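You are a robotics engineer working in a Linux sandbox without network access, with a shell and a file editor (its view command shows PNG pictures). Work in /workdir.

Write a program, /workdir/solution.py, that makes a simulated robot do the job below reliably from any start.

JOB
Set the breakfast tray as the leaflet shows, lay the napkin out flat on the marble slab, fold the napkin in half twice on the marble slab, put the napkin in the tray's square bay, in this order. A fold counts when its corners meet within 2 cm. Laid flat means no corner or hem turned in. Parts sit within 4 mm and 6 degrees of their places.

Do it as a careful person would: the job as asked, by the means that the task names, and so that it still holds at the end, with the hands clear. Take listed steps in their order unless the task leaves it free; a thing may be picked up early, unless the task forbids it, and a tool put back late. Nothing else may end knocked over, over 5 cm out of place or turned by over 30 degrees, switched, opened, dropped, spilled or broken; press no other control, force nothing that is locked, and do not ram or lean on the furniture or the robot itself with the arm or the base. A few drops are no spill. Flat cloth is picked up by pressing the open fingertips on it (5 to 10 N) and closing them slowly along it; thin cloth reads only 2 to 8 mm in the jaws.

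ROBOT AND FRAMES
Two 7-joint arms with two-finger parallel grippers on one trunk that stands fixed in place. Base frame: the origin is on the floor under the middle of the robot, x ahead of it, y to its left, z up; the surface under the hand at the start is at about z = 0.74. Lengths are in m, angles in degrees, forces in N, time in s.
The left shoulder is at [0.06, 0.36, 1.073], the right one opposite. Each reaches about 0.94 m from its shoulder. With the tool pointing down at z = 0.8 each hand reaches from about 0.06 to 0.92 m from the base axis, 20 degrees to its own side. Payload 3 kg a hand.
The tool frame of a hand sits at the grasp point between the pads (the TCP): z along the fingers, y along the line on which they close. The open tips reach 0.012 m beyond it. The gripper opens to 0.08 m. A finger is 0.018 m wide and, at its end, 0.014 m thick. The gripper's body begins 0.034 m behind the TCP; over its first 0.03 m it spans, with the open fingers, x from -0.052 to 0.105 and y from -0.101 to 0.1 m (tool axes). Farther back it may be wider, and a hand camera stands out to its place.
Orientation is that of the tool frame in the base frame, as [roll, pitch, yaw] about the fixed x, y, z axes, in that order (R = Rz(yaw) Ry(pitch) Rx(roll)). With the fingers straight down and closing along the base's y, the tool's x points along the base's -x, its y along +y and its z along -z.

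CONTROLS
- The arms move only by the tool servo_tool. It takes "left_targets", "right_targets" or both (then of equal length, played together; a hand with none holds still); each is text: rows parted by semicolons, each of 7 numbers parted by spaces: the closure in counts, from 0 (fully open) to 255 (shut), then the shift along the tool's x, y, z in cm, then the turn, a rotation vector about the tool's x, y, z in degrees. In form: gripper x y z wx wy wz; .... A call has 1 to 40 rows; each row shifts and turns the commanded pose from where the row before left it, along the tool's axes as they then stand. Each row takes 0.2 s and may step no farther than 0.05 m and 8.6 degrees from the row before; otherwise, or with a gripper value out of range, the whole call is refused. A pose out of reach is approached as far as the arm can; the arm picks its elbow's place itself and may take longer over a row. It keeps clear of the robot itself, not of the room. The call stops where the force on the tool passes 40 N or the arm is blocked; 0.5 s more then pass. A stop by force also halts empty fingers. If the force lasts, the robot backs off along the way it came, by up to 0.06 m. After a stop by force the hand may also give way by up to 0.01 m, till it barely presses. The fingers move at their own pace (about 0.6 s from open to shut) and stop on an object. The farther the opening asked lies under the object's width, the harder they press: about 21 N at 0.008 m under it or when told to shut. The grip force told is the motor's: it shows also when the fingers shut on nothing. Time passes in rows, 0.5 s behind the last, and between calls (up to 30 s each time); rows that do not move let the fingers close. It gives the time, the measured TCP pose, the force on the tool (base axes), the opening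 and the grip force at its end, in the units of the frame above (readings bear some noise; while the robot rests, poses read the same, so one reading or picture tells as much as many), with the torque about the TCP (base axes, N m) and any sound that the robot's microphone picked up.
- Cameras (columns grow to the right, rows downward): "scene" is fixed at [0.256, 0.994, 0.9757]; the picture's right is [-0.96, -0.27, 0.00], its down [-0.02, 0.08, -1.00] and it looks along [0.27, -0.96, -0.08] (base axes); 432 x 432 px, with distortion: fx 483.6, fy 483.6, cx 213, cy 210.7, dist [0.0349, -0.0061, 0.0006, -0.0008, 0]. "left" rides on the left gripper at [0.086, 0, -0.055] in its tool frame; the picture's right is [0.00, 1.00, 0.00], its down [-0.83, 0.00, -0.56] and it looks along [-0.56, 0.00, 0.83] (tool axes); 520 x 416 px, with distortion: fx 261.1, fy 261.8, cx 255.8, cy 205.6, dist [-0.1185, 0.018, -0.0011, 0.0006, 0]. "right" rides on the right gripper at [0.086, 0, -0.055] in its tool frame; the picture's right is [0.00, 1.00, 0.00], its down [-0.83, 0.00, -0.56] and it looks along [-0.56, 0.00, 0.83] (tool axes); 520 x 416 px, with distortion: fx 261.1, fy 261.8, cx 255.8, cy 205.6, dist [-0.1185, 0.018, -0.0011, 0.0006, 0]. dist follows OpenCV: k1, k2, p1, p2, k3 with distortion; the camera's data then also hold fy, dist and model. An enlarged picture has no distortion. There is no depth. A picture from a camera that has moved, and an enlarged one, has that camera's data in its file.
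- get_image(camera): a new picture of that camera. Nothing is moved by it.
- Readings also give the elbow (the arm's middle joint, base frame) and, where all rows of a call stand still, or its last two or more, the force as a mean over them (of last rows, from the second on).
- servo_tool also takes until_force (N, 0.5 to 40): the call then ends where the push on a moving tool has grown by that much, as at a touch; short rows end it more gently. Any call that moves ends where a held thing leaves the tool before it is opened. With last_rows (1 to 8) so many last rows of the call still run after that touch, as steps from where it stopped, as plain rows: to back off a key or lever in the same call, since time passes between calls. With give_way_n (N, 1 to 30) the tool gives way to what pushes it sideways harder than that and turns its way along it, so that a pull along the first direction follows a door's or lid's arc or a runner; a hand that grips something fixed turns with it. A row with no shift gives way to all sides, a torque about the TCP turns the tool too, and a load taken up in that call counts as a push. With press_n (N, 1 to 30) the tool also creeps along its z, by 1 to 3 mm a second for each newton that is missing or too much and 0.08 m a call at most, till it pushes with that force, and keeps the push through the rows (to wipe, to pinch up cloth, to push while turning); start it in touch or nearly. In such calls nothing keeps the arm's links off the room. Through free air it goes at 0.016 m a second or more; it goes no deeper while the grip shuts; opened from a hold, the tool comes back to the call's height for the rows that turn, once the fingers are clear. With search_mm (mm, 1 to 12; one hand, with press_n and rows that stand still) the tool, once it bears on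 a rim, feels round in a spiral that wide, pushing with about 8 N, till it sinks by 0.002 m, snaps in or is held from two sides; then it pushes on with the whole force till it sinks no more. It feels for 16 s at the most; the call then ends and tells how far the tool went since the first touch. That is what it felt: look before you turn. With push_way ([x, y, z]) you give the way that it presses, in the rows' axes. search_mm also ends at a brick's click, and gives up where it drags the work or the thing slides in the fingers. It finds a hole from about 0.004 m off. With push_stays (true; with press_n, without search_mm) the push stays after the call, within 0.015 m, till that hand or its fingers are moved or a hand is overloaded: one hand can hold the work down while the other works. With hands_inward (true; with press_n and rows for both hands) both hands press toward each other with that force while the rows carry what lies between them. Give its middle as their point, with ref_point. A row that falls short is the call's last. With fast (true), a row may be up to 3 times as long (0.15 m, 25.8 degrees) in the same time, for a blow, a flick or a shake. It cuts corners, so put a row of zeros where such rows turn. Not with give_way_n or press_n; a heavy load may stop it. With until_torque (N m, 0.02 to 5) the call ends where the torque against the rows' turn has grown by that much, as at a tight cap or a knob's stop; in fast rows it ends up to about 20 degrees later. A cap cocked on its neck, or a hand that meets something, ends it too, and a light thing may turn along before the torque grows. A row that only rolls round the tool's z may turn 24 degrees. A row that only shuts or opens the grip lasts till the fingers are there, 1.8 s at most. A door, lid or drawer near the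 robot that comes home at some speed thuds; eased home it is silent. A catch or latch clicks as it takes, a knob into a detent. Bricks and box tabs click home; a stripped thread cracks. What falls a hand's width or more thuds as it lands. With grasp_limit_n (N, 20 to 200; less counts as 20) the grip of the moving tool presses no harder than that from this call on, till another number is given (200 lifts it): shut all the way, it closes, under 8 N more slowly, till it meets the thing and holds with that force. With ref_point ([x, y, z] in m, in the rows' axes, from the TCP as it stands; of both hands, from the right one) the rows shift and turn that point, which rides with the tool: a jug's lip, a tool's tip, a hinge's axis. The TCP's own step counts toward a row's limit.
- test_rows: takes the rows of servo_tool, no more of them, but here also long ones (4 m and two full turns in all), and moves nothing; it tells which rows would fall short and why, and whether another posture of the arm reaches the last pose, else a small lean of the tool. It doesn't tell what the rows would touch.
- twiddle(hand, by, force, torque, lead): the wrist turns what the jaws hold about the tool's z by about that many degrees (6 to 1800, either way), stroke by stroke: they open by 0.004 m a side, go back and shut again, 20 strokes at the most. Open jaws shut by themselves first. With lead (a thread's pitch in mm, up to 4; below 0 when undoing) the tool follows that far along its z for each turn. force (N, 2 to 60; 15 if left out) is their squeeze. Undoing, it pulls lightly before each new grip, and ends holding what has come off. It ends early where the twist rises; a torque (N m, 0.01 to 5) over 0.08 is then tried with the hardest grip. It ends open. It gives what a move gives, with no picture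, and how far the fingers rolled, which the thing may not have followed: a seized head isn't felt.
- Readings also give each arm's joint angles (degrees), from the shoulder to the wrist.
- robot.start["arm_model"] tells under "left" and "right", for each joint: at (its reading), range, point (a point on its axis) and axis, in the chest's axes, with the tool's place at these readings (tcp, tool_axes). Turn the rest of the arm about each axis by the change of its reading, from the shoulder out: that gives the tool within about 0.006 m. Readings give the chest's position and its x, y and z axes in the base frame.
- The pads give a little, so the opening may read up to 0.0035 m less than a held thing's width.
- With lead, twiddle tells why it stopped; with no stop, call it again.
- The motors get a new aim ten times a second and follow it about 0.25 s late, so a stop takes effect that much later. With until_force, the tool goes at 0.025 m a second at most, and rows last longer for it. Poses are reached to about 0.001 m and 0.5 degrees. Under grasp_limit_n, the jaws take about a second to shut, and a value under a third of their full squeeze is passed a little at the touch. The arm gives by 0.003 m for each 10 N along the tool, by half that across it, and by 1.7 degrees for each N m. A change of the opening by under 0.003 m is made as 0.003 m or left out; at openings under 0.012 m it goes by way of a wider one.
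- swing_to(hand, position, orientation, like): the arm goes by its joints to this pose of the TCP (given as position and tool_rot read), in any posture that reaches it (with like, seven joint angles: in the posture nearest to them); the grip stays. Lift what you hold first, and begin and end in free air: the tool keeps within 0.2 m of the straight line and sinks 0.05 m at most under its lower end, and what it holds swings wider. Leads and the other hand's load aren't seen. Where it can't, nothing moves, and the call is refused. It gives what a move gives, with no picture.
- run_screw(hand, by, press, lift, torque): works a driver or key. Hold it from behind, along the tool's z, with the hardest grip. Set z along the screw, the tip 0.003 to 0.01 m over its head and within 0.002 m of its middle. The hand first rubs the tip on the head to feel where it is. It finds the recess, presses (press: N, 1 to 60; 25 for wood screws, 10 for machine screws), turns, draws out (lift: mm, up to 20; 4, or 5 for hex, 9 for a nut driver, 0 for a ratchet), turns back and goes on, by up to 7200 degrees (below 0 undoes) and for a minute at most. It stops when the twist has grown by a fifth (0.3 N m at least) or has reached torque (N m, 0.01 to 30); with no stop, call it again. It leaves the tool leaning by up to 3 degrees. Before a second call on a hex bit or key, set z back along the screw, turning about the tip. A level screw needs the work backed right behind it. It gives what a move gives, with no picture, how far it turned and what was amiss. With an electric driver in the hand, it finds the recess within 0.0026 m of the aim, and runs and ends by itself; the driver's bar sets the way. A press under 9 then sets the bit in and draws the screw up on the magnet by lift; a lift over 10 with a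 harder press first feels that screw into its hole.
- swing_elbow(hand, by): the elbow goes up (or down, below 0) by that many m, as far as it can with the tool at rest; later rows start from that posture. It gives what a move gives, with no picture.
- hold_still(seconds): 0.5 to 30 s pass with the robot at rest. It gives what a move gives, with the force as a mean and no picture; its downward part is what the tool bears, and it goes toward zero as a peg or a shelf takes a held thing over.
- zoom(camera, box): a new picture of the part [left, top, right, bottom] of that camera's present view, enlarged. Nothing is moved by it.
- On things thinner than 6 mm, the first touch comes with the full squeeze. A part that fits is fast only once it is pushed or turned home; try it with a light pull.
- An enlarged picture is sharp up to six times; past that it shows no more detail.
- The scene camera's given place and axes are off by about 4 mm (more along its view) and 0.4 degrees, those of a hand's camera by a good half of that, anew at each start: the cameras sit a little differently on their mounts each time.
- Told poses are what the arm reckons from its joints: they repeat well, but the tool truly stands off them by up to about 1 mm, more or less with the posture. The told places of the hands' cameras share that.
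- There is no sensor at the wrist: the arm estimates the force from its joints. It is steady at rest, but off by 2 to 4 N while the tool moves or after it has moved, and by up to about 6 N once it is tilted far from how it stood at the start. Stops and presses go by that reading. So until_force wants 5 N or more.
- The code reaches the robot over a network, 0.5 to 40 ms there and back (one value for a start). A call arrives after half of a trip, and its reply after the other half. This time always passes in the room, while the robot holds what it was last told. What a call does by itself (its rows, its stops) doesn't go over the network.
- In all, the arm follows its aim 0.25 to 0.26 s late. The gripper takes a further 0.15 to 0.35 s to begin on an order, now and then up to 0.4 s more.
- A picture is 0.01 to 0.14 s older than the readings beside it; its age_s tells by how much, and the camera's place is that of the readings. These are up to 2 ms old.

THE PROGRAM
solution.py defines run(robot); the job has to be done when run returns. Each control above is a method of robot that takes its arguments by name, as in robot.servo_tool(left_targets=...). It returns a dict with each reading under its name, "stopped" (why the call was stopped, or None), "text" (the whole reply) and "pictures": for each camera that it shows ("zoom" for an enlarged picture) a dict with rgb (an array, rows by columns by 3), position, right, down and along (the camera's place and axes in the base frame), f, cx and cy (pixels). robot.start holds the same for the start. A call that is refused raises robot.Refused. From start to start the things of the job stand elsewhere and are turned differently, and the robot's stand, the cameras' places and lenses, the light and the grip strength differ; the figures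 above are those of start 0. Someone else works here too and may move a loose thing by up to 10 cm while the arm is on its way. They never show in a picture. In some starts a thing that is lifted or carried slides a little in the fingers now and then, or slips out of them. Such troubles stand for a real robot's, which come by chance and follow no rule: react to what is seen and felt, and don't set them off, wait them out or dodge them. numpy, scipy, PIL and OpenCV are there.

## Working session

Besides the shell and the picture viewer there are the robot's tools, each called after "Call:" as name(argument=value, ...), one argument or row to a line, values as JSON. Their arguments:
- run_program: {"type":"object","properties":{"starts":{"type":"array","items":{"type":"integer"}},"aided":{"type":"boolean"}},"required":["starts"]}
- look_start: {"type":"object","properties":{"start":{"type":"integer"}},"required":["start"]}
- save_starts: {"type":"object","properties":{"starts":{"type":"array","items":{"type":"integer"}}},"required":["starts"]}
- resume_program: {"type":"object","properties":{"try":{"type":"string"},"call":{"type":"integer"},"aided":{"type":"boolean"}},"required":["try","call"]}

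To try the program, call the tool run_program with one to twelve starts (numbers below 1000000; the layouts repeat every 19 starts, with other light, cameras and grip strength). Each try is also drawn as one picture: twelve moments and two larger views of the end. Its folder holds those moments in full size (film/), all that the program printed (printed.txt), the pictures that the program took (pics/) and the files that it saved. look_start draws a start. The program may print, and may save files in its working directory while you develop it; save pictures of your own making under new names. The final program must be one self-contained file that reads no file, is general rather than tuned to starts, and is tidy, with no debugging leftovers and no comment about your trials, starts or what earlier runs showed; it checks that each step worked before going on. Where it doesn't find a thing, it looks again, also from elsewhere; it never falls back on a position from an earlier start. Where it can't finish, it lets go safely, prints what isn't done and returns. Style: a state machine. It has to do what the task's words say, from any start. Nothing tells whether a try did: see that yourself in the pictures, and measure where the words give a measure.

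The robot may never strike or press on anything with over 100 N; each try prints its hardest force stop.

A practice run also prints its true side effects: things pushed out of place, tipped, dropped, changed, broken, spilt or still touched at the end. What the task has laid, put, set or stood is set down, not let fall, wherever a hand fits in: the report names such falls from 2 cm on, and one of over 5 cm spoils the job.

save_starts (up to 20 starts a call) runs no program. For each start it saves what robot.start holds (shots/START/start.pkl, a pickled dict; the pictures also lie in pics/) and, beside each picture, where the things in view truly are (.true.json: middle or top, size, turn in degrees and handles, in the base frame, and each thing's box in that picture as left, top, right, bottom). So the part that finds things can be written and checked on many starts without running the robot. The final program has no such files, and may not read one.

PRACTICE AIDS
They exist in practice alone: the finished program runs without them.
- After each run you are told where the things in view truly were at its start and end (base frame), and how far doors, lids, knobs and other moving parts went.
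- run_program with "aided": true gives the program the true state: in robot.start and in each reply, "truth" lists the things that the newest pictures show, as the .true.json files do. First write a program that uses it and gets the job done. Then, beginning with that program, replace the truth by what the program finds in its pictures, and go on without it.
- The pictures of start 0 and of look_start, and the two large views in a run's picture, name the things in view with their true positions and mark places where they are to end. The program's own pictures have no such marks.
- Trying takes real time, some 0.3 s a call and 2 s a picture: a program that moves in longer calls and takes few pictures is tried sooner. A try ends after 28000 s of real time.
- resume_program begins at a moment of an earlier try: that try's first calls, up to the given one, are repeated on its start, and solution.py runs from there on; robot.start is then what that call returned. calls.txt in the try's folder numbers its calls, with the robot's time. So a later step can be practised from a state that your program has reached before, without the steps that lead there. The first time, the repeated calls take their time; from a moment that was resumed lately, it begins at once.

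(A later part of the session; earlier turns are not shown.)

View /workdir/view/a.png

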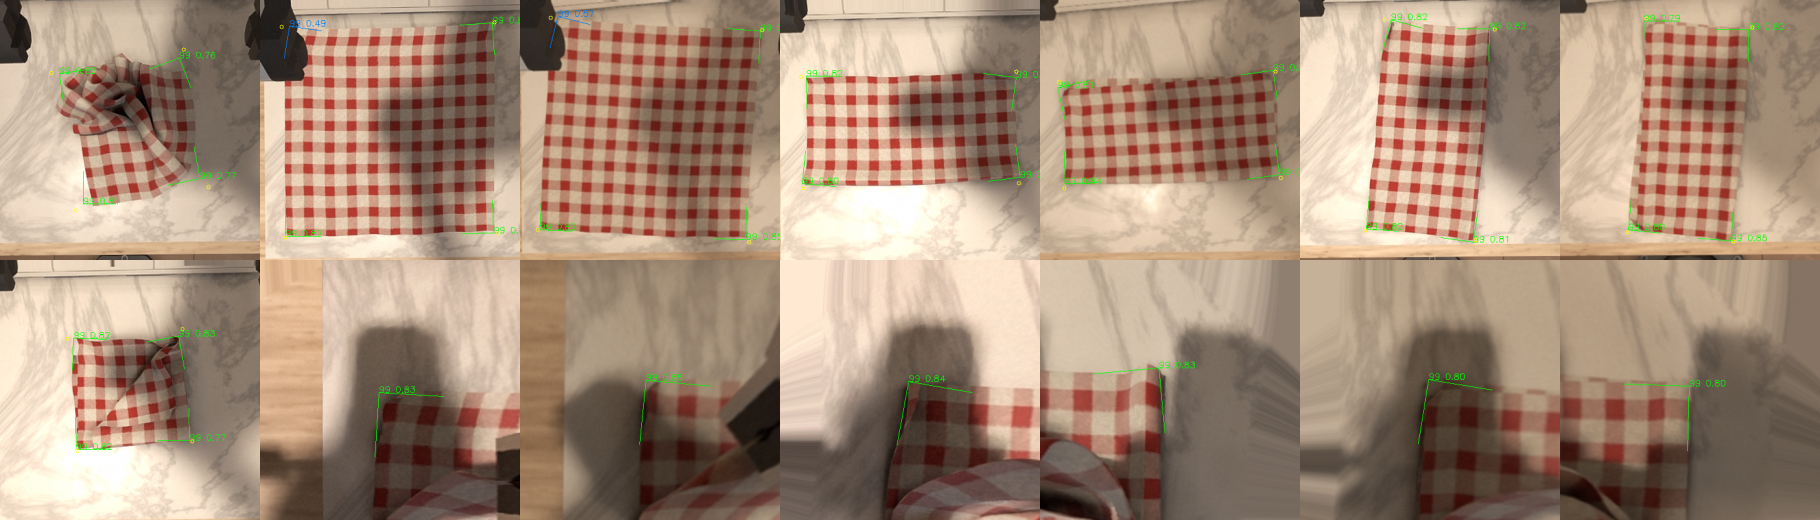

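```bash
cd /workdir && wc -l src/*.py dev/*.py && cat src/10_base.py
```

```text
   361 src/10_base.py
    69 src/20_calib.py
    95 src/25_outlines.py
   135 src/30_parts.py
   189 src/40_room.py
   334 src/50_tray.py
   114 src/60_cloth.py
   166 src/70_napkin.py
    69 src/90_job.py
   120 dev/base0.py
    11 dev/build.py
    15 dev/clib.py
    37 dev/devlog.py
     6 dev/ed.py
    14 dev/h.py
    50 dev/h_cloth.py
    22 dev/lib.py
    23 dev/mkh.py
    15 dev/mont.py
     6 dev/rep.py
    22 dev/see.py
    10 dev/summ.py
    11 dev/t_cal.py
    13 dev/t_close.py
    13 dev/t_conf.py
    11 dev/t_corner.py
    13 dev/t_down.py
    12 dev/t_flat0.py
    20 dev/t_flat1.py
    14 dev/t_heap.py
    11 dev/t_hover.py
    19 dev/t_inhand.py
    32 dev/t_layouts.py
    25 dev/t_leaf0.py
    15 dev/t_leaf1.py
    22 dev/t_out.py
    20 dev/t_parts0.py
    40 dev/t_parts1.py
    33 dev/t_parts2.py
    47 dev/t_prof.py
    13 dev/t_sheet.py
    17 dev/t_stance.py
    17 dev/t_tray0.py
    23 dev/t_tray1.py
    21 dev/t_tray2.py
     1 dev/v.py
    42 dev/x_fold.py
    34 dev/x_fold1.py
    30 dev/x_fold2.py
     8 dev/x_hand.py
    46 dev/x_hem.py
    24 dev/x_iron.py
    34 dev/x_pinch.py
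     8 dev/x_spread.py
    25 dev/x_two.py
    18 dev/x_util.py
  2615 total
"""Sets the breakfast tray, lays the napkin flat, folds it twice and puts it in the tray's bay."""
import collections
import copy
import itertools

import cv2
import numpy as np
from scipy import ndimage, optimize
from scipy.spatial.transform import Rotation

TABLE = 0.74
UP = np.array([0.0, 0.0, 1.0])
HANDS = ("left", "right")
SIDE = {"left": 1, "right": -1}
OTHER = {"left": "right", "right": "left"}
SHOULDER = {"left": np.array([0.06, 0.36]), "right": np.array([0.06, -0.36])}
WRIST_RANGE = {"left": (-195, 105), "right": (-105, 195)}
OPEN = 0.08
TIP = 0.012
CAMERA_AT = np.array([0.0855, 0.0, -0.054])
CAMERA_PITCH = 34.0


class Trouble(Exception):
    """A step did not work out."""


# ---------------------------------------------------------------- geometry

def unit(degrees):
    a = np.radians(degrees)
    return np.stack([np.cos(a), np.sin(a)], -1)


def bearing(v):
    v = np.asarray(v)
    return np.degrees(np.arctan2(v[..., 1], v[..., 0]))


def wrap(degrees, period=360.0):
    return (degrees + period / 2) % period - period / 2


def norm(v):
    return np.linalg.norm(v, axis=-1)


def lift(xy, z):
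    xy = np.asarray(xy, float)[..., :2]
    return np.concatenate([xy, np.broadcast_to(z, xy.shape[:-1])[..., None]], -1)


def to_world(frame, points):
    """Points given in a planar frame (x, y, heading) as points of the base frame."""
    points = np.array(points, float)
    points[..., :2] = frame[:2] + points[..., :1] * unit(frame[2]) + points[..., 1:2] * unit(frame[2] + 90)
    return points


def to_frame(frame, points):
    points = np.array(points, float)
    d = points[..., :2] - frame[:2]
    points[..., :2] = np.stack([d @ unit(frame[2]), d @ unit(frame[2] + 90)], -1)
    return points


def turned(v, about, degrees):
    return Rotation.from_rotvec(np.multiply(about, degrees), degrees=True).apply(v)


def pose(xy, z, yaw, pitch=0.0, lean=(0.0, 0.0)):
    """A tool pose as (x, y, z, yaw, tilt about x, tilt about y).

    Yaw is the way the camera faces. Pitch tilts the wrist that way, about the closing line; lean tilts it
    toward a direction of the base frame, by the vector's length in degrees.
    """
    toward = pitch * unit(yaw) + lean
    return np.array([xy[0], xy[1], z, yaw, -toward[1], toward[0]], float)


def shifted(p, dx=0.0, dy=0.0, dz=0.0):
    return p + [dx, dy, dz, 0, 0, 0]


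def at_height(p, z):
    return shifted(p, dz=z - p[2])


def axes(p):
    tilt = Rotation.from_rotvec([p[4], p[5], 0], degrees=True)
    return (tilt * Rotation.from_euler("z", p[3], degrees=True)).as_matrix() @ np.diag([-1.0, 1.0, -1.0])


def pose_from(position, rot, near_yaw):
    matrix = Rotation.from_euler("xyz", rot, degrees=True).as_matrix()
    up = -matrix[:, 2]
    axis = np.cross([0, 0, 1], up)
    tilt = axis / max(norm(axis), 1e-9) * np.arccos(np.clip(up[2], -1, 1))
    yaw = bearing(-(Rotation.from_rotvec(-tilt).as_matrix() @ matrix)[:, 0])
    return np.array([*position, near_yaw + wrap(yaw - near_yaw), *np.degrees(tilt[:2])])


def viewpoint(target, distance, yaw, slant=0.0):
    """The pose whose camera looks at a table point from that far, slanted from straight down."""
    p = pose((0, 0), 0, yaw, CAMERA_PITCH - slant)
    back = np.array([*(-np.sin(np.radians(slant)) * unit(yaw)), np.cos(np.radians(slant))])
    p[:3] = lift(target, TABLE) + distance * back - axes(p) @ CAMERA_AT
    return p


def wrist_allows(hand, p):
    low, high = WRIST_RANGE[hand]
    return low <= p[3] - bearing(p[:2] - SHOULDER[hand]) <= high


# ---------------------------------------------------------------- pictures

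def box_points(x, y, z):
    return np.array([[a, b, c] for a in x for b in y for c in z])


class View:
    """A picture of a hand camera with its place, corrected by that camera's calibration.

    Its tones are the logs of red over green and of green over blue, both zero on marble, and of the brightness.
    """

    def __init__(self, picture, tool, opening, correction, white):
        self.rgb, self.white = picture["rgb"], white
        self.size = np.array(self.rgb.shape[1::-1])
        self.focal = np.array([picture["f"], picture.get("fy", picture["f"])])
        self.middle = np.array([picture["cx"], picture["cy"]])
        self.dist = np.array(picture.get("dist", np.zeros(5)), float)
        self.told_position = np.array(picture["position"], float)
        self.told_axes = np.array([picture["right"], picture["down"], picture["along"]], float).T
        self.tool, self.opening, self.floor = tool, opening, 0.0
        self.correct(correction)
        self.free = self._unhidden()
        log = np.log(cv2.GaussianBlur(self.rgb.astype(np.float32), (0, 0), 0.9) + 8)
        red, green, blue = np.moveaxis(log, -1, 0)
        self.tones = np.float32(np.stack([red - green - white[0], green - blue - white[1], log.mean(-1)], -1))

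    def correct(self, correction):
        """Applies a shift and a turn of the camera on its mount, and a shift in the base frame."""
        self.correction = correction
        self.position = self.told_position + self.told_axes @ correction[:3] + correction[6:]
        self.axes = self.told_axes @ Rotation.from_rotvec(correction[3:6]).as_matrix()

    def project(self, points):
        d = np.float32((np.asarray(points) - self.position) @ self.axes)
        depth = np.maximum(d[..., 2], 1e-3)
        x, y = np.clip(d[..., 0] / depth, -2, 2), np.clip(d[..., 1] / depth, -2, 2)
        k1, k2, p1, p2, _ = self.dist.tolist()
        r2 = x * x + y * y
        k = 1 + k1 * r2 + k2 * r2 * r2
        bent = [x * k + 2 * p1 * x * y + p2 * (r2 + 2 * x * x), y * k + p1 * (r2 + 2 * y * y) + 2 * p2 * x * y]
        return np.stack(bent, -1) * self.focal + self.middle

    def ground(self, pixels, z=TABLE):
        """Where the rays of these pixels meet the level z."""
        flat = ((np.asarray(pixels, float) - self.middle) / self.focal).reshape(-1, 1, 2)
        rays = lift(cv2.undistortPoints(flat, np.eye(3), self.dist)[:, 0], 1.0) @ self.axes.T
        return (self.position + rays * ((z - self.position[2]) / rays[:, 2:]))[:, :2]

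    def _unhidden(self):
        """The pixels that the hand's own fingers and body leave free."""
        free = np.ones(self.rgb.shape[:2], np.uint8)
        gap = self.opening / 2
        blocks = [box_points((-0.03, 0.022), (y, y + 0.04), (-0.04, -0.032)) for y in np.arange(-0.1, 0.09, 0.04)]
        for s in (-1, 1):
            pad = box_points((-0.011, 0.011), (s * (gap - 0.002), s * (gap + 0.016)), (-0.009, 0.014))
            root = box_points((-0.012, 0.012), (s * (gap + 0.004), s * (gap + 0.028)), (-0.04, -0.026))
            blocks += [pad, np.vstack([pad[::2], root])]
        for block in blocks:
            self._hide(free, self.tool[:3] + block @ axes(self.tool).T)
        free[[0, -1]] = free[:, [0, -1]] = 0
        return free

    def _hide(self, free, points):
        cv2.fillConvexPoly(free, cv2.convexHull(np.round(self.project(points)).astype(np.int32)), 0)

    def behind(self, bodies, floor=0.0):
        """The same view without what lies under the floor, or what these bodies, each given by its points, cover."""
        view = copy.copy(self)
        view.free, view.floor = self.free.copy(), floor
        for points in bodies:
            self._hide(view.free, points)
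        return view

    def sample(self, image, pixels, border=cv2.BORDER_REPLICATE):
        flat = np.asarray(pixels, np.float32).reshape(-1, 2)
        padded = np.pad(flat, ((0, -len(flat) % 512), (0, 0))).reshape(-1, 512, 2)
        values = cv2.remap(image, padded, None, cv2.INTER_LINEAR, borderMode=border)
        return values.reshape(-1, *image.shape[2:])[:len(flat)].reshape(*pixels.shape[:-1], *image.shape[2:])

    def sees(self, pixels):
        return self.sample(self.free, pixels, cv2.BORDER_CONSTANT) > 0

    def tones_at(self, points):
        """The tones at these points, and which of the points are in sight."""
        pixels = self.project(points)
        return self.sample(self.tones, pixels), self.sees(pixels) & (points[..., 2] > self.floor)

    def contrast(self, points, normals, reach, sharp=False):
        """How plainly an edge shows across each point, from 0 to 1, and which of the points are in sight.

        With sharp, what goes on changing outside the edge, as in soft shade or in print, does not count.
        """
        weights = np.float32([2.5, 2.0, 1.0])
        (inner, seen), (outer, seen_too) = (self.tones_at(points + s * reach * normals) for s in (-1, 1))
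        step = norm((inner - outer) * weights)
        noise = norm((self.tones_at(points + 3 * reach * normals)[0] - outer) * weights) if sharp else 0.0
        return (step - noise) / (step + noise + 0.15), seen & seen_too


def make_grid(low, high, step):
    x, y = (np.arange(a, b + step / 2, step) for a, b in zip(low, high))
    return np.stack(np.meshgrid(x, y, indexing="ij"), -1)


# ---------------------------------------------------------------- the arms

def counts(opening):
    return int(round(np.clip(255 * (1 - opening / OPEN), 0, 255)))


class Arms:
    """Moves the hands to poses of the base frame and takes their pictures."""

    def __init__(self, robot):
        self.robot = robot
        self.reading = robot.start
        self.aim = {hand: np.zeros(6) for hand in HANDS}
        self.aim = {hand: self.measured(hand) for hand in HANDS}
        self.closure = {hand: counts(self.opening(hand)) for hand in HANDS}
        self.correction = {hand: np.zeros(9) for hand in HANDS}
        self.white = {hand: np.array([0.11, 0.12]) for hand in HANDS}
        self.lens = {}

    def measured(self, hand):
        return pose_from(self.reading[hand + "_position"], self.reading[hand + "_tool_rot"], self.aim[hand][3])

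    def opening(self, hand):
        return self.reading[hand + "_grip_width"]

    def force(self, hand):
        return np.array(self.reading.get(hand + "_mean force", self.reading[hand + "_force"]))

    def _track(self, paths, step, turn):
        """The poses, row by row, that take each hand through its waypoints in step with the other."""
        tracks = {hand: [self.aim[hand]] for hand in paths}
        for goals in zip(*paths.values()):
            spans = [goal - track[-1] for goal, track in zip(goals, tracks.values())]
            n = max(max(norm(s[:3]) / step, np.hypot(s[3], norm(s[4:])) * 1.15 / turn) for s in spans)
            n = max(1, int(np.ceil(n - 1e-6)))
            for span, track in zip(spans, tracks.values()):
                start = track[-1]
                track += [start + span * (i + 1) / n for i in range(n)]
        return tracks

    def _rows(self, hand, track):
        rows = []
        for a, b in zip(track, track[1:]):
            shift = axes(a).T @ (b[:3] - a[:3]) * 100
            turn = Rotation.from_matrix(axes(a).T @ axes(b)).as_rotvec(degrees=True)
            rows.append(f"{self.closure[hand]} " + " ".join(f"{v:.4f}" for v in (*shift, *turn)))
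        return rows

    def _servo(self, rows, **options):
        self.reading = self.robot.servo_tool(**{h + "_targets": ";".join(r) for h, r in rows.items()}, **options)
        if "40 N" in (self.reading["stopped"] or ""): print("HARD", self.reading["clock"], options, self.reading["stopped"][:150])  #dev
        return self.reading["stopped"]

    def move_both(self, paths, step=0.045, turn=8.4, settle=0, **options):
        """Runs the waypoints of one hand or both. Tells why the move ended early, or None."""
        tracks = self._track(paths, step, turn)
        tracks = {hand: track + [track[-1]] * settle for hand, track in tracks.items()}
        for first in range(0, len(next(iter(tracks.values()))) - 1, 40):
            part = {hand: track[first:first + 41] for hand, track in tracks.items()}
            stopped = self._servo({hand: self._rows(hand, track) for hand, track in part.items()}, **options)
            for hand, track in part.items():
                self.aim[hand] = track[-1]
                miss = self.measured(hand) - track[-1]
                if stopped or norm(miss[:3]) > 0.003 or norm(miss[3:]) > 1.5:
                    self.aim[hand] = self.measured(hand)
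                if not stopped and (norm(miss[:3]) > 0.012 or norm(miss[3:]) > 5):
                    stopped = "fell short"
                    print("SHORT", hand, miss, track[-1], [l for l in self.reading["text"].split("\n") if "reach" in l or hand + "_joint" in l])  #dev
            if stopped:
                return stopped
        return None

    def move(self, hand, *waypoints, **options):
        return self.move_both({hand: waypoints}, **options)

    def contorted(self, hand):
        joints = self.reading[hand + "_joint angles"]
        print("  joints", hand, joints)  #dev
        return max(abs(joints[2]), abs(joints[4])) > 75

    def swing(self, hand, goal):
        """Goes to the goal by the joints, into the posture that the arm began with."""
        rot = Rotation.from_matrix(axes(goal)).as_euler("xyz", degrees=True)
        try:
            self.reading = self.robot.swing_to(hand=hand, position=goal[:3].tolist(), orientation=rot.tolist(),
                                               like=list(self.robot.start[hand + "_joint angles"]))
        except self.robot.Refused as refusal:
            raise Trouble(f"the {hand} arm finds no way back") from refusal
        self.aim[hand] = goal.copy()
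        self.aim[hand] = self.measured(hand)
        print("  SWING", hand, self.aim[hand], self.reading[hand + "_joint angles"])  #dev

    def home_in(self, hand, goal, tolerance=0.0006):
        """Takes out what a free hand's measured pose still lacks of the goal."""
        for _ in range(3):
            miss = goal - self.measured(hand)
            if norm(miss[:3]) < tolerance and norm(miss[3:]) < 0.6:
                break
            if self.move(hand, self.aim[hand] + miss, settle=1):
                return
        self.aim[hand] = goal.copy()

    def reaches(self, paths):
        """Whether the arms can follow these waypoints from where they are."""
        if not all(wrist_allows(hand, p) for hand, path in paths.items() for p in path):
            return False
        tracks = self._track(paths, 0.15, 30)
        rows = {hand + "_targets": ";".join(self._rows(hand, track)) for hand, track in tracks.items()}
        try:
            return "fall short" not in self.robot.test_rows(**rows)["text"]
        except self.robot.Refused:
            return False

    def set_opening(self, hand, opening):
        """The opening that the next move goes to."""
        self.closure[hand] = counts(opening)

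    def grip(self, hands, *openings, **options):
        """Takes the fingers of these hands through the openings while the arms stand still."""
        for hand in hands:
            self.set_opening(hand, openings[-1])
        return self._servo({hand: [f"{counts(w)} 0 0 0 0 0 0" for w in openings] for hand in hands}, **options)

    def look(self, hand):
        picture = self.robot.get_image(camera=hand)["pictures"][hand]
        return View(picture, self.measured(hand), self.opening(hand), self.correction[hand], self.white[hand])

    def zoom(self, hand, points):
        """An enlarged picture that takes in these points, as far as the camera sees them."""
        whole = self.lens.get(hand) or self.look(hand)
        self.lens[hand] = whole
        tool = self.measured(hand)
        in_tool = (np.reshape(points, (-1, 3)) - tool[:3]) @ axes(tool)
        pixels = whole.project(whole.tool[:3] + in_tool @ axes(whole.tool).T)
        low, high = np.clip(pixels.min(0), 0, whole.size), np.clip(pixels.max(0), 0, whole.size)
        span = whole.size * np.clip(np.max((high - low) / whole.size), 0.17, 1.0)
        corner = np.clip((low + high - span) / 2, 0, whole.size - span)
        box = [int(v) for v in (*corner, *(corner + span))]
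        picture = self.robot.zoom(camera=hand, box=box)["pictures"]["zoom"]
        return View(picture, tool, self.opening(hand), self.correction[hand], self.white[hand])
```

```bash
cd /workdir && cat src/40_room.py src/60_cloth.py
```

```text
# ---------------------------------------------------------------- the room and the way through it

def box_skin(x, y, z, gap=0.011):
    ticks = [np.linspace(*side, int(abs(side[1] - side[0]) / gap) + 2) for side in (x, y, z)]
    points = np.stack(np.meshgrid(*ticks, indexing="ij"), -1)
    inner = np.zeros(points.shape[:3], bool)
    inner[1:-1, 1:-1, 1:-1] = True
    return points[~inner]


PALM = np.concatenate([box_skin((-0.027, 0.027), (-0.102, 0.102), (-0.065, -0.034), 0.008),
                       box_skin((-0.033, 0.033), (-0.102, 0.102), (-0.11, -0.065)),
                       box_skin((-0.053, -0.027), (-0.018, 0.018), (-0.085, -0.046), 0.008),
                       box_skin((0.075, 0.112), (-0.015, 0.015), (-0.09, -0.05), 0.008),
                       box_skin((0.03, 0.075), (-0.006, 0.006), (-0.1, -0.068)),
                       box_skin((-0.055, 0.055), (-0.095, 0.095), (-0.16, -0.11), 0.02),
                       box_skin((-0.06, 0.06), (-0.06, 0.06), (-0.28, -0.16), 0.02)])


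def hand_points(opening):
    """The skin of a hand in its tool frame."""
    finger = np.concatenate([box_skin((-0.009, 0.009), (0, 0.015), (-0.01, TIP), 0.008),
                             box_skin((-0.011, 0.011), (0, 0.022), (-0.023, -0.01), 0.008),
                             box_skin((-0.012, 0.012), (0, 0.028), (-0.034, -0.023), 0.008)]) + [0, opening / 2, 0]
    return np.concatenate([PALM, finger, finger * [1, -1, 1]])


def arm_strain(hand, p):
    """Zero where the arm is at ease in this pose; it grows as the arm is stretched or folded, to 1 at its limit."""
    stretch = norm(p[:3] - 0.21 * axes(p)[:, 2] - lift(SHOULDER[hand], 1.073))
    folded = norm(p[:2] - 0.3 * axes(p)[:2, 2] - SHOULDER[hand])
    return max((stretch - 0.72) / 0.08, (0.38 - folded) / 0.13, 0.0)


class Room:
    """Where the things stand, and the heights that a hand has to stay above."""

    CELL = 0.0025
    LOW, HIGH = np.array([0.1, -0.9]), np.array([1.15, 0.9])
    MARGINS = (0.003, 0.006, 0.01, 0.015, 0.022)
    WALL = 0.393

    def __init__(self):
        self.slab = self.tray = self.leaflet = None
        self.parts = {}
        self.napkin, self.napkin_height = np.zeros((0, 2)), 0.055
        self.grid = make_grid(self.LOW, self.HIGH, self.CELL)
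        self.relief = {}

    def on_slab(self, x=0.0, y=0.0):
        return to_world(self.slab, [x, y])

    def cells(self, points):
        index = np.round((points[..., :2] - self.LOW) / self.CELL).astype(int)
        return tuple(np.clip(index[..., i], 0, self.grid.shape[i] - 1) for i in (0, 1))

    def under_leaflet(self, points, margin=0.0):
        x, y = np.moveaxis(to_frame(self.leaflet, points[..., :2]), -1, 0)
        return (x > -margin) & (x < LEAFLET_DEPTH + margin) & (np.abs(y) < LEAFLET_WIDTH / 2 + margin)

    def chart(self, without=()):
        """Draws the heights anew, leaving out the named things."""
        top = np.full(self.grid.shape[:2], TABLE, np.float32)

        def raise_to(where, z):
            np.maximum(top, np.where(where, z, 0), out=top)

        x, y = np.moveaxis(to_frame(self.slab, self.grid), -1, 0)
        beside = (y > 0.475) | (y < -0.49)
        raise_to(beside & (x > -0.2), TABLE + 0.075)
        raise_to(beside & (x > 0.1), np.minimum(TABLE + (x - 0.1) * 1.88, 1.01))
        x, y = np.moveaxis(to_frame(self.leaflet, self.grid), -1, 0)
        raise_to(self.under_leaflet(self.grid), TABLE + np.minimum(x / LEAFLET_RISE[0], LEAFLET_FACE) * LEAFLET_RISE[2])
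        x, y = np.abs(np.moveaxis(to_frame(self.tray, self.grid), -1, 0))
        on_tray = (x < TRAY[0] / 2) & (y < TRAY[1] / 2)
        in_bay = np.abs(to_frame(self.tray, self.grid) - BAY).max(-1) < BAY_SIDE / 2
        raise_to(on_tray, np.where(in_bay, TRAY_FLOOR, DECK))
        raise_to(on_tray & (x > TRAY[0] / 2 - 0.01) & (y < 0.042), 0.773)
        if "napkin" not in without:
            cloth = np.zeros(top.shape, np.uint8)
            cloth[self.cells(self.napkin)] = 1
            raise_to(cv2.dilate(cloth, np.ones((3, 3))) > 0, TABLE + self.napkin_height)
        for name, (foot, axis) in self.parts.items():
            if name not in without:
                shape = SHAPES[name]
                along = np.linspace(0, shape.height, 12)
                for h, r in zip(along, shape.radius_at(along)):
                    centre = foot + axis * h
                    patch = tuple(slice(max(i - 13, 0), i + 14) for i in self.cells(centre))
                    disc = norm(self.grid[patch] - centre[:2]) < r + 0.001
                    top[patch] = np.maximum(top[patch], disc * (centre[2] + r * norm(axis[:2])))
        for margin in self.MARGINS:
            size = 2 * round(margin / self.CELL) + 1
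            self.relief[margin] = cv2.dilate(top, cv2.getStructuringElement(cv2.MORPH_ELLIPSE, (size, size)))

    def headroom(self, p, skin, margin):
        """How far a hand's skin at this pose is above whatever lies within that margin of it."""
        points = p[:3] + skin @ axes(p).T
        return np.min(points[:, 2] - self.relief[margin][self.cells(points)])

    def off_wall(self, p, skin):
        return self.slab[0] + self.WALL - p[0] - np.max(skin @ axes(p)[0])

    def clearance(self, p, skin):
        """The widest of the margins that the hand keeps at this pose."""
        return next((m for m in self.MARGINS[::-1]
                     if self.off_wall(p, skin) > m and self.headroom(p, skin, m) > min(m, 0.004)), 0.0)

    def routes(self, start, goal, skin, floor):
        """Ways from one pose to another that skim over everything, the lowest and shortest first."""
        middle = (start + goal) / 2
        vias = [[]] + [[np.append(self.on_slab(x, y), middle[2:])] for x in (-0.17, -0.08, 0.0, 0.08)
                       for y in to_frame(self.slab, middle[:2])[1] + np.array([-0.1, 0.0, 0.1])]
        vias += [[np.append(middle[:2], start[2:])], [np.append(middle[:2], goal[2:])]]
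        found = []
        for via in vias:
            track = [start]
            for a, b in zip([start, *via], [*via, goal]):
                n = int(max(norm((b - a)[:2]) / 0.023, norm((b - a)[3:]) / 7)) + 1
                track += list(np.linspace(a, b, n + 1)[1:])
            track = np.array(track)
            gaps = [self.off_wall(p, skin) for p in track]
            if min(gaps) < min(0.015, gaps[0], gaps[-1]) - 0.001:
                continue
            need = np.array([p[2] - self.headroom(p, skin, 0.022) + 0.011 for p in track])
            need = ndimage.maximum_filter1d(np.maximum(need, floor), 3)
            run = np.append(0, np.cumsum(norm(np.diff(track[:, :2], axis=0)) + 1e-4))
            need[[0, -1]] = np.maximum(need[[0, -1]], [start[2], goal[2]])
            track[:, 2] = np.max(need - 0.8 * np.abs(run - run[:, None]), 1)
            if floor > TABLE + 0.11:
                track[:, 2] = np.maximum(track[:, 2], np.linspace(start[2], goal[2], len(track)))
            cost = np.sum(track[:, 2] - floor + 0.012)
            found.append((cost, [track[0], *track, track[-1], goal] if track[0, 2] > start[2] + 0.004 else [*track[1:], goal]))
        return [path for _, path in sorted(found, key=lambda item: item[0])]


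class Cell:
    """The arms in the room: moves that keep clear of things, and looks at them."""

    CRUISE = TABLE + 0.13

    def __init__(self, robot):
        self.arms, self.room = Arms(robot), Room()

    @staticmethod
    def parking(hand):
        return pose((0.42, 0.56 * SIDE[hand]), 1.07, 0)

    def travel(self, hand, goal, skin=None, floor=CRUISE):
        """Takes a hand to the goal over everything charted. False where the arm has no way there."""
        arms = self.arms
        if not wrist_allows(hand, goal):
            return False
        if skin is None:
            skin = hand_points(max(arms.opening(hand), OPEN * (1 - arms.closure[hand] / 255)))
        for path in self.room.routes(arms.aim[hand], goal, skin, floor)[:4]:
            stride, highest = max(3, len(path) // 10), np.argmax([p[2] for p in path])
            if arms.reaches({hand: path[highest % stride:-1:stride] + [goal]}):
                stopped = arms.move(hand, *path, step=0.03, settle=2)
                if stopped:
                    raise Trouble(f"the {hand} hand was stopped on its way ({stopped})")
                return True
        return False

    def park(self, hand):
        """Takes the hand out of the way and the arm to its usual posture."""
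        arms, goal = self.arms, self.parking(hand)
        if norm((arms.aim[hand] - goal)[:3]) > 0.02:
            self.room.chart()
            if not self.travel(hand, goal):
                arms.move(hand, at_height(arms.aim[hand], 1.05))
                arms.swing(hand, goal)
            elif arms.contorted(hand):
                arms.swing(hand, goal)

    def view(self, hand, target, distance, yaw, slant):
        """A picture of the target from about that direction, or None where the arm cannot get there."""
        self.park(OTHER[hand])
        self.arms.set_opening(hand, OPEN)
        for nearer, flatter, turn in ((1, 0, 0), (1, 12, 0), (0.85, 20, 0), (0.85, 12, 25), (0.85, 12, -25)):
            p = viewpoint(target, distance * nearer, yaw + turn, slant + flatter)
            if self.room.clearance(p, hand_points(OPEN)) > 0.02 and self.travel(hand, p):
                return self.arms.look(hand)
        return None

    def views(self, hand, *spots):
        """Pictures of slab places, each given as x, y, distance, yaw and slant."""
        views = [self.view(hand, self.room.on_slab(x, y), *way) for x, y, *way in spots]
        return [view for view in views if view]
# ---------------------------------------------------------------- finding the napkin

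NAPKIN = 0.32
CHECK, BAND, FIRST_BAND = 0.0333, 0.0148, 0.002
CLOTH = TABLE + 0.002
KINDS = ((0, 0), (1, 0), (1, 1), (0, 1))

Corner = collections.namedtuple("Corner", "frame kind score")
Sheet = collections.namedtuple("Sheet", "frame size fill points")


def gingham(points, kind, blur=0.003):
    """How deeply the napkin is dyed at points given from one of its corners; the kind tells which corner it is."""
    along = np.where(kind, NAPKIN - points, points)
    band = np.clip((BAND / 2 - np.abs(wrap(along - FIRST_BAND, CHECK))) / blur + 0.5, 0, 1)
    inside = np.clip((NAPKIN / 2 - np.abs(along - NAPKIN / 2)) / blur + 0.5, 0, 1)
    return np.float32(band.mean(-1) * inside.prod(-1))


def dye_at(view, points, z=CLOTH):
    """What a view shows at these points: 0 for cream or no cloth, 0.5 for pink, 1 for red; and which are in sight."""
    tones, seen = view.tones_at(lift(points, z))
    return np.float32(np.interp(redness(tones), (0.05, 0.13, 0.35, 0.65), (0, 0.5, 0.5, 1))), seen


def corner_weight(points):
    """How much each point about a corner counts: the cloth by its tip, and more so the bare ground beside it."""
    beyond, within = norm(np.minimum(points, 0)), norm(np.maximum(points, 0))
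    ground = (beyond > 0.003) & (beyond < 0.019) & (within < 0.05)
    return np.float32(np.where(ground, 4.0, (beyond <= 0.003) & (within < 0.062)))


def fit_patch(view, points, dyes, weights, frame, shift, turn, z=CLOTH):
    """The frame near the given one at which the view shows these dyes best, and how well, up to 1."""
    step = min(0.003, shift / 2)
    frames = frames_around(frame, (shift, shift, turn), (step, step, 1200 * step))
    while True:
        ahead, left = (unit(frames[:, None, 2] + angle) for angle in (0, 90))
        shown, seen = dye_at(view, frames[:, None, :2] + points[:, :1] * ahead + points[:, 1:] * left, z)
        misfit = np.where(seen, (np.minimum(shown, dyes.max()) - dyes) ** 2, 0.04)
        scores = 1 - misfit @ weights / weights.sum() / 0.07
        frame = frames[scores.argmax()]
        if step < 0.0006:
            return frame, scores.max()
        step /= 2.5
        steps = np.array([step, step, 1200 * step])
        frames = frames_around(frame, 2 * steps, steps)


def fit_corner(view, corner, shift=0.004, turn=8):
    """The corner where the view shows it. One of no kind is just a square end of cloth, of any number of layers."""
    points = make_grid((-0.018, -0.018), (0.068, 0.068), 0.003).reshape(-1, 2)
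    points = points[corner_weight(points) > 0]
    weights = corner_weight(points)
    if corner.kind:
        dyes = gingham(points, corner.kind)
    else:
        dyes = np.float32(0.5 * np.clip(points / 0.003 + 0.5, 0, 1).prod(-1))
        weights = np.where(weights > 1, weights, 0.5)
    frame, score = fit_patch(view, points, dyes, weights, corner.frame, shift, turn)
    return Corner(frame, corner.kind, score)


def sheet_corner(sheet, far, hand):
    """The corner of a sheet's rectangle at its far or near end, on that hand's side."""
    signs = np.array([1 if far else -1, SIDE[hand]])
    return Corner(np.append(to_world(sheet.frame, signs * sheet.size / 2), sheet.frame[2] + bearing(-signs) - 45), None, 0)


def find_sheet(view, grid, heading, z=CLOTH):
    """The ground that the napkin covers, with the rectangle round it, turned nearest to that heading; or None."""
    step = norm(grid[1, 0] - grid[0, 0])
    shown, seen = dye_at(view, grid, z)
    dyed = cv2.morphologyEx(np.uint8((shown > 0.25) & seen), cv2.MORPH_OPEN, np.ones((3, 3)))
    reach = round(0.02 / step)
    disc = cv2.getStructuringElement(cv2.MORPH_ELLIPSE, (2 * reach + 1,) * 2)
    labels, count = ndimage.label(cv2.morphologyEx(np.pad(dyed, reach + 1), cv2.MORPH_CLOSE, disc))
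    if not count:
        return None
    covered = ndimage.binary_fill_holes(labels == 1 + np.bincount(labels.ravel())[1:].argmax())
    points = grid[covered[reach + 1:-reach - 1, reach + 1:-reach - 1]]
    if len(points) * step ** 2 < 0.004:
        return None
    middle, _, angle = cv2.minAreaRect(np.float32(points))
    frame = np.array([*middle, heading + wrap(angle - heading, 90)])
    size = np.ptp(to_frame(frame, points), axis=0)
    return Sheet(frame, size, len(points) * step ** 2 / np.prod(size + step / 2), points)


def top_corner(view, corner, z):
    """The tip of the top layer near a folded napkin's corner, by the run of its checks, and how well they fit."""
    points = make_grid((0.018, 0.018), (0.085, 0.085), 0.003).reshape(-1, 2)
    frame, score = fit_patch(view, points, gingham(points, corner.kind), np.ones(len(points)), corner.frame, 0.015, 7, z)
    return Corner(frame, corner.kind, score)


def find_corners(view, low, high):
    """The corners of the napkin that lie open on bare ground within these bounds, the plainest first."""
    grid, around = make_grid(low - 0.072, high + 0.072, 0.002), make_grid((-0.072, -0.072), (0.072, 0.072), 0.002)
    shown, seen = dye_at(view, grid)
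    plan = np.float32(np.where(seen, shown, 0.2))
    choices = [(heading, kind) for heading in np.arange(0, 360, 7.5) for kind in KINDS]
    misfits = []
    for heading, kind in choices:
        points = to_frame(np.array([0, 0, heading]), around)
        weights = corner_weight(points)
        misfits.append(cv2.matchTemplate(plan, gingham(points, kind, 0.005), cv2.TM_SQDIFF,
                                         mask=np.sqrt(weights / weights.sum())))
    least, choice = np.min(misfits, 0), np.argmin(misfits, 0)
    corners = []
    for i, j in np.argwhere((least == ndimage.minimum_filter(least, 21)) & (least < 0.04)):
        heading, kind = choices[choice[i, j]]
        corners.append(fit_corner(view, Corner(np.append(grid[i + 36, j + 36], heading), kind, 0)))
    return sorted(corners, key=lambda corner: -corner.score)
```

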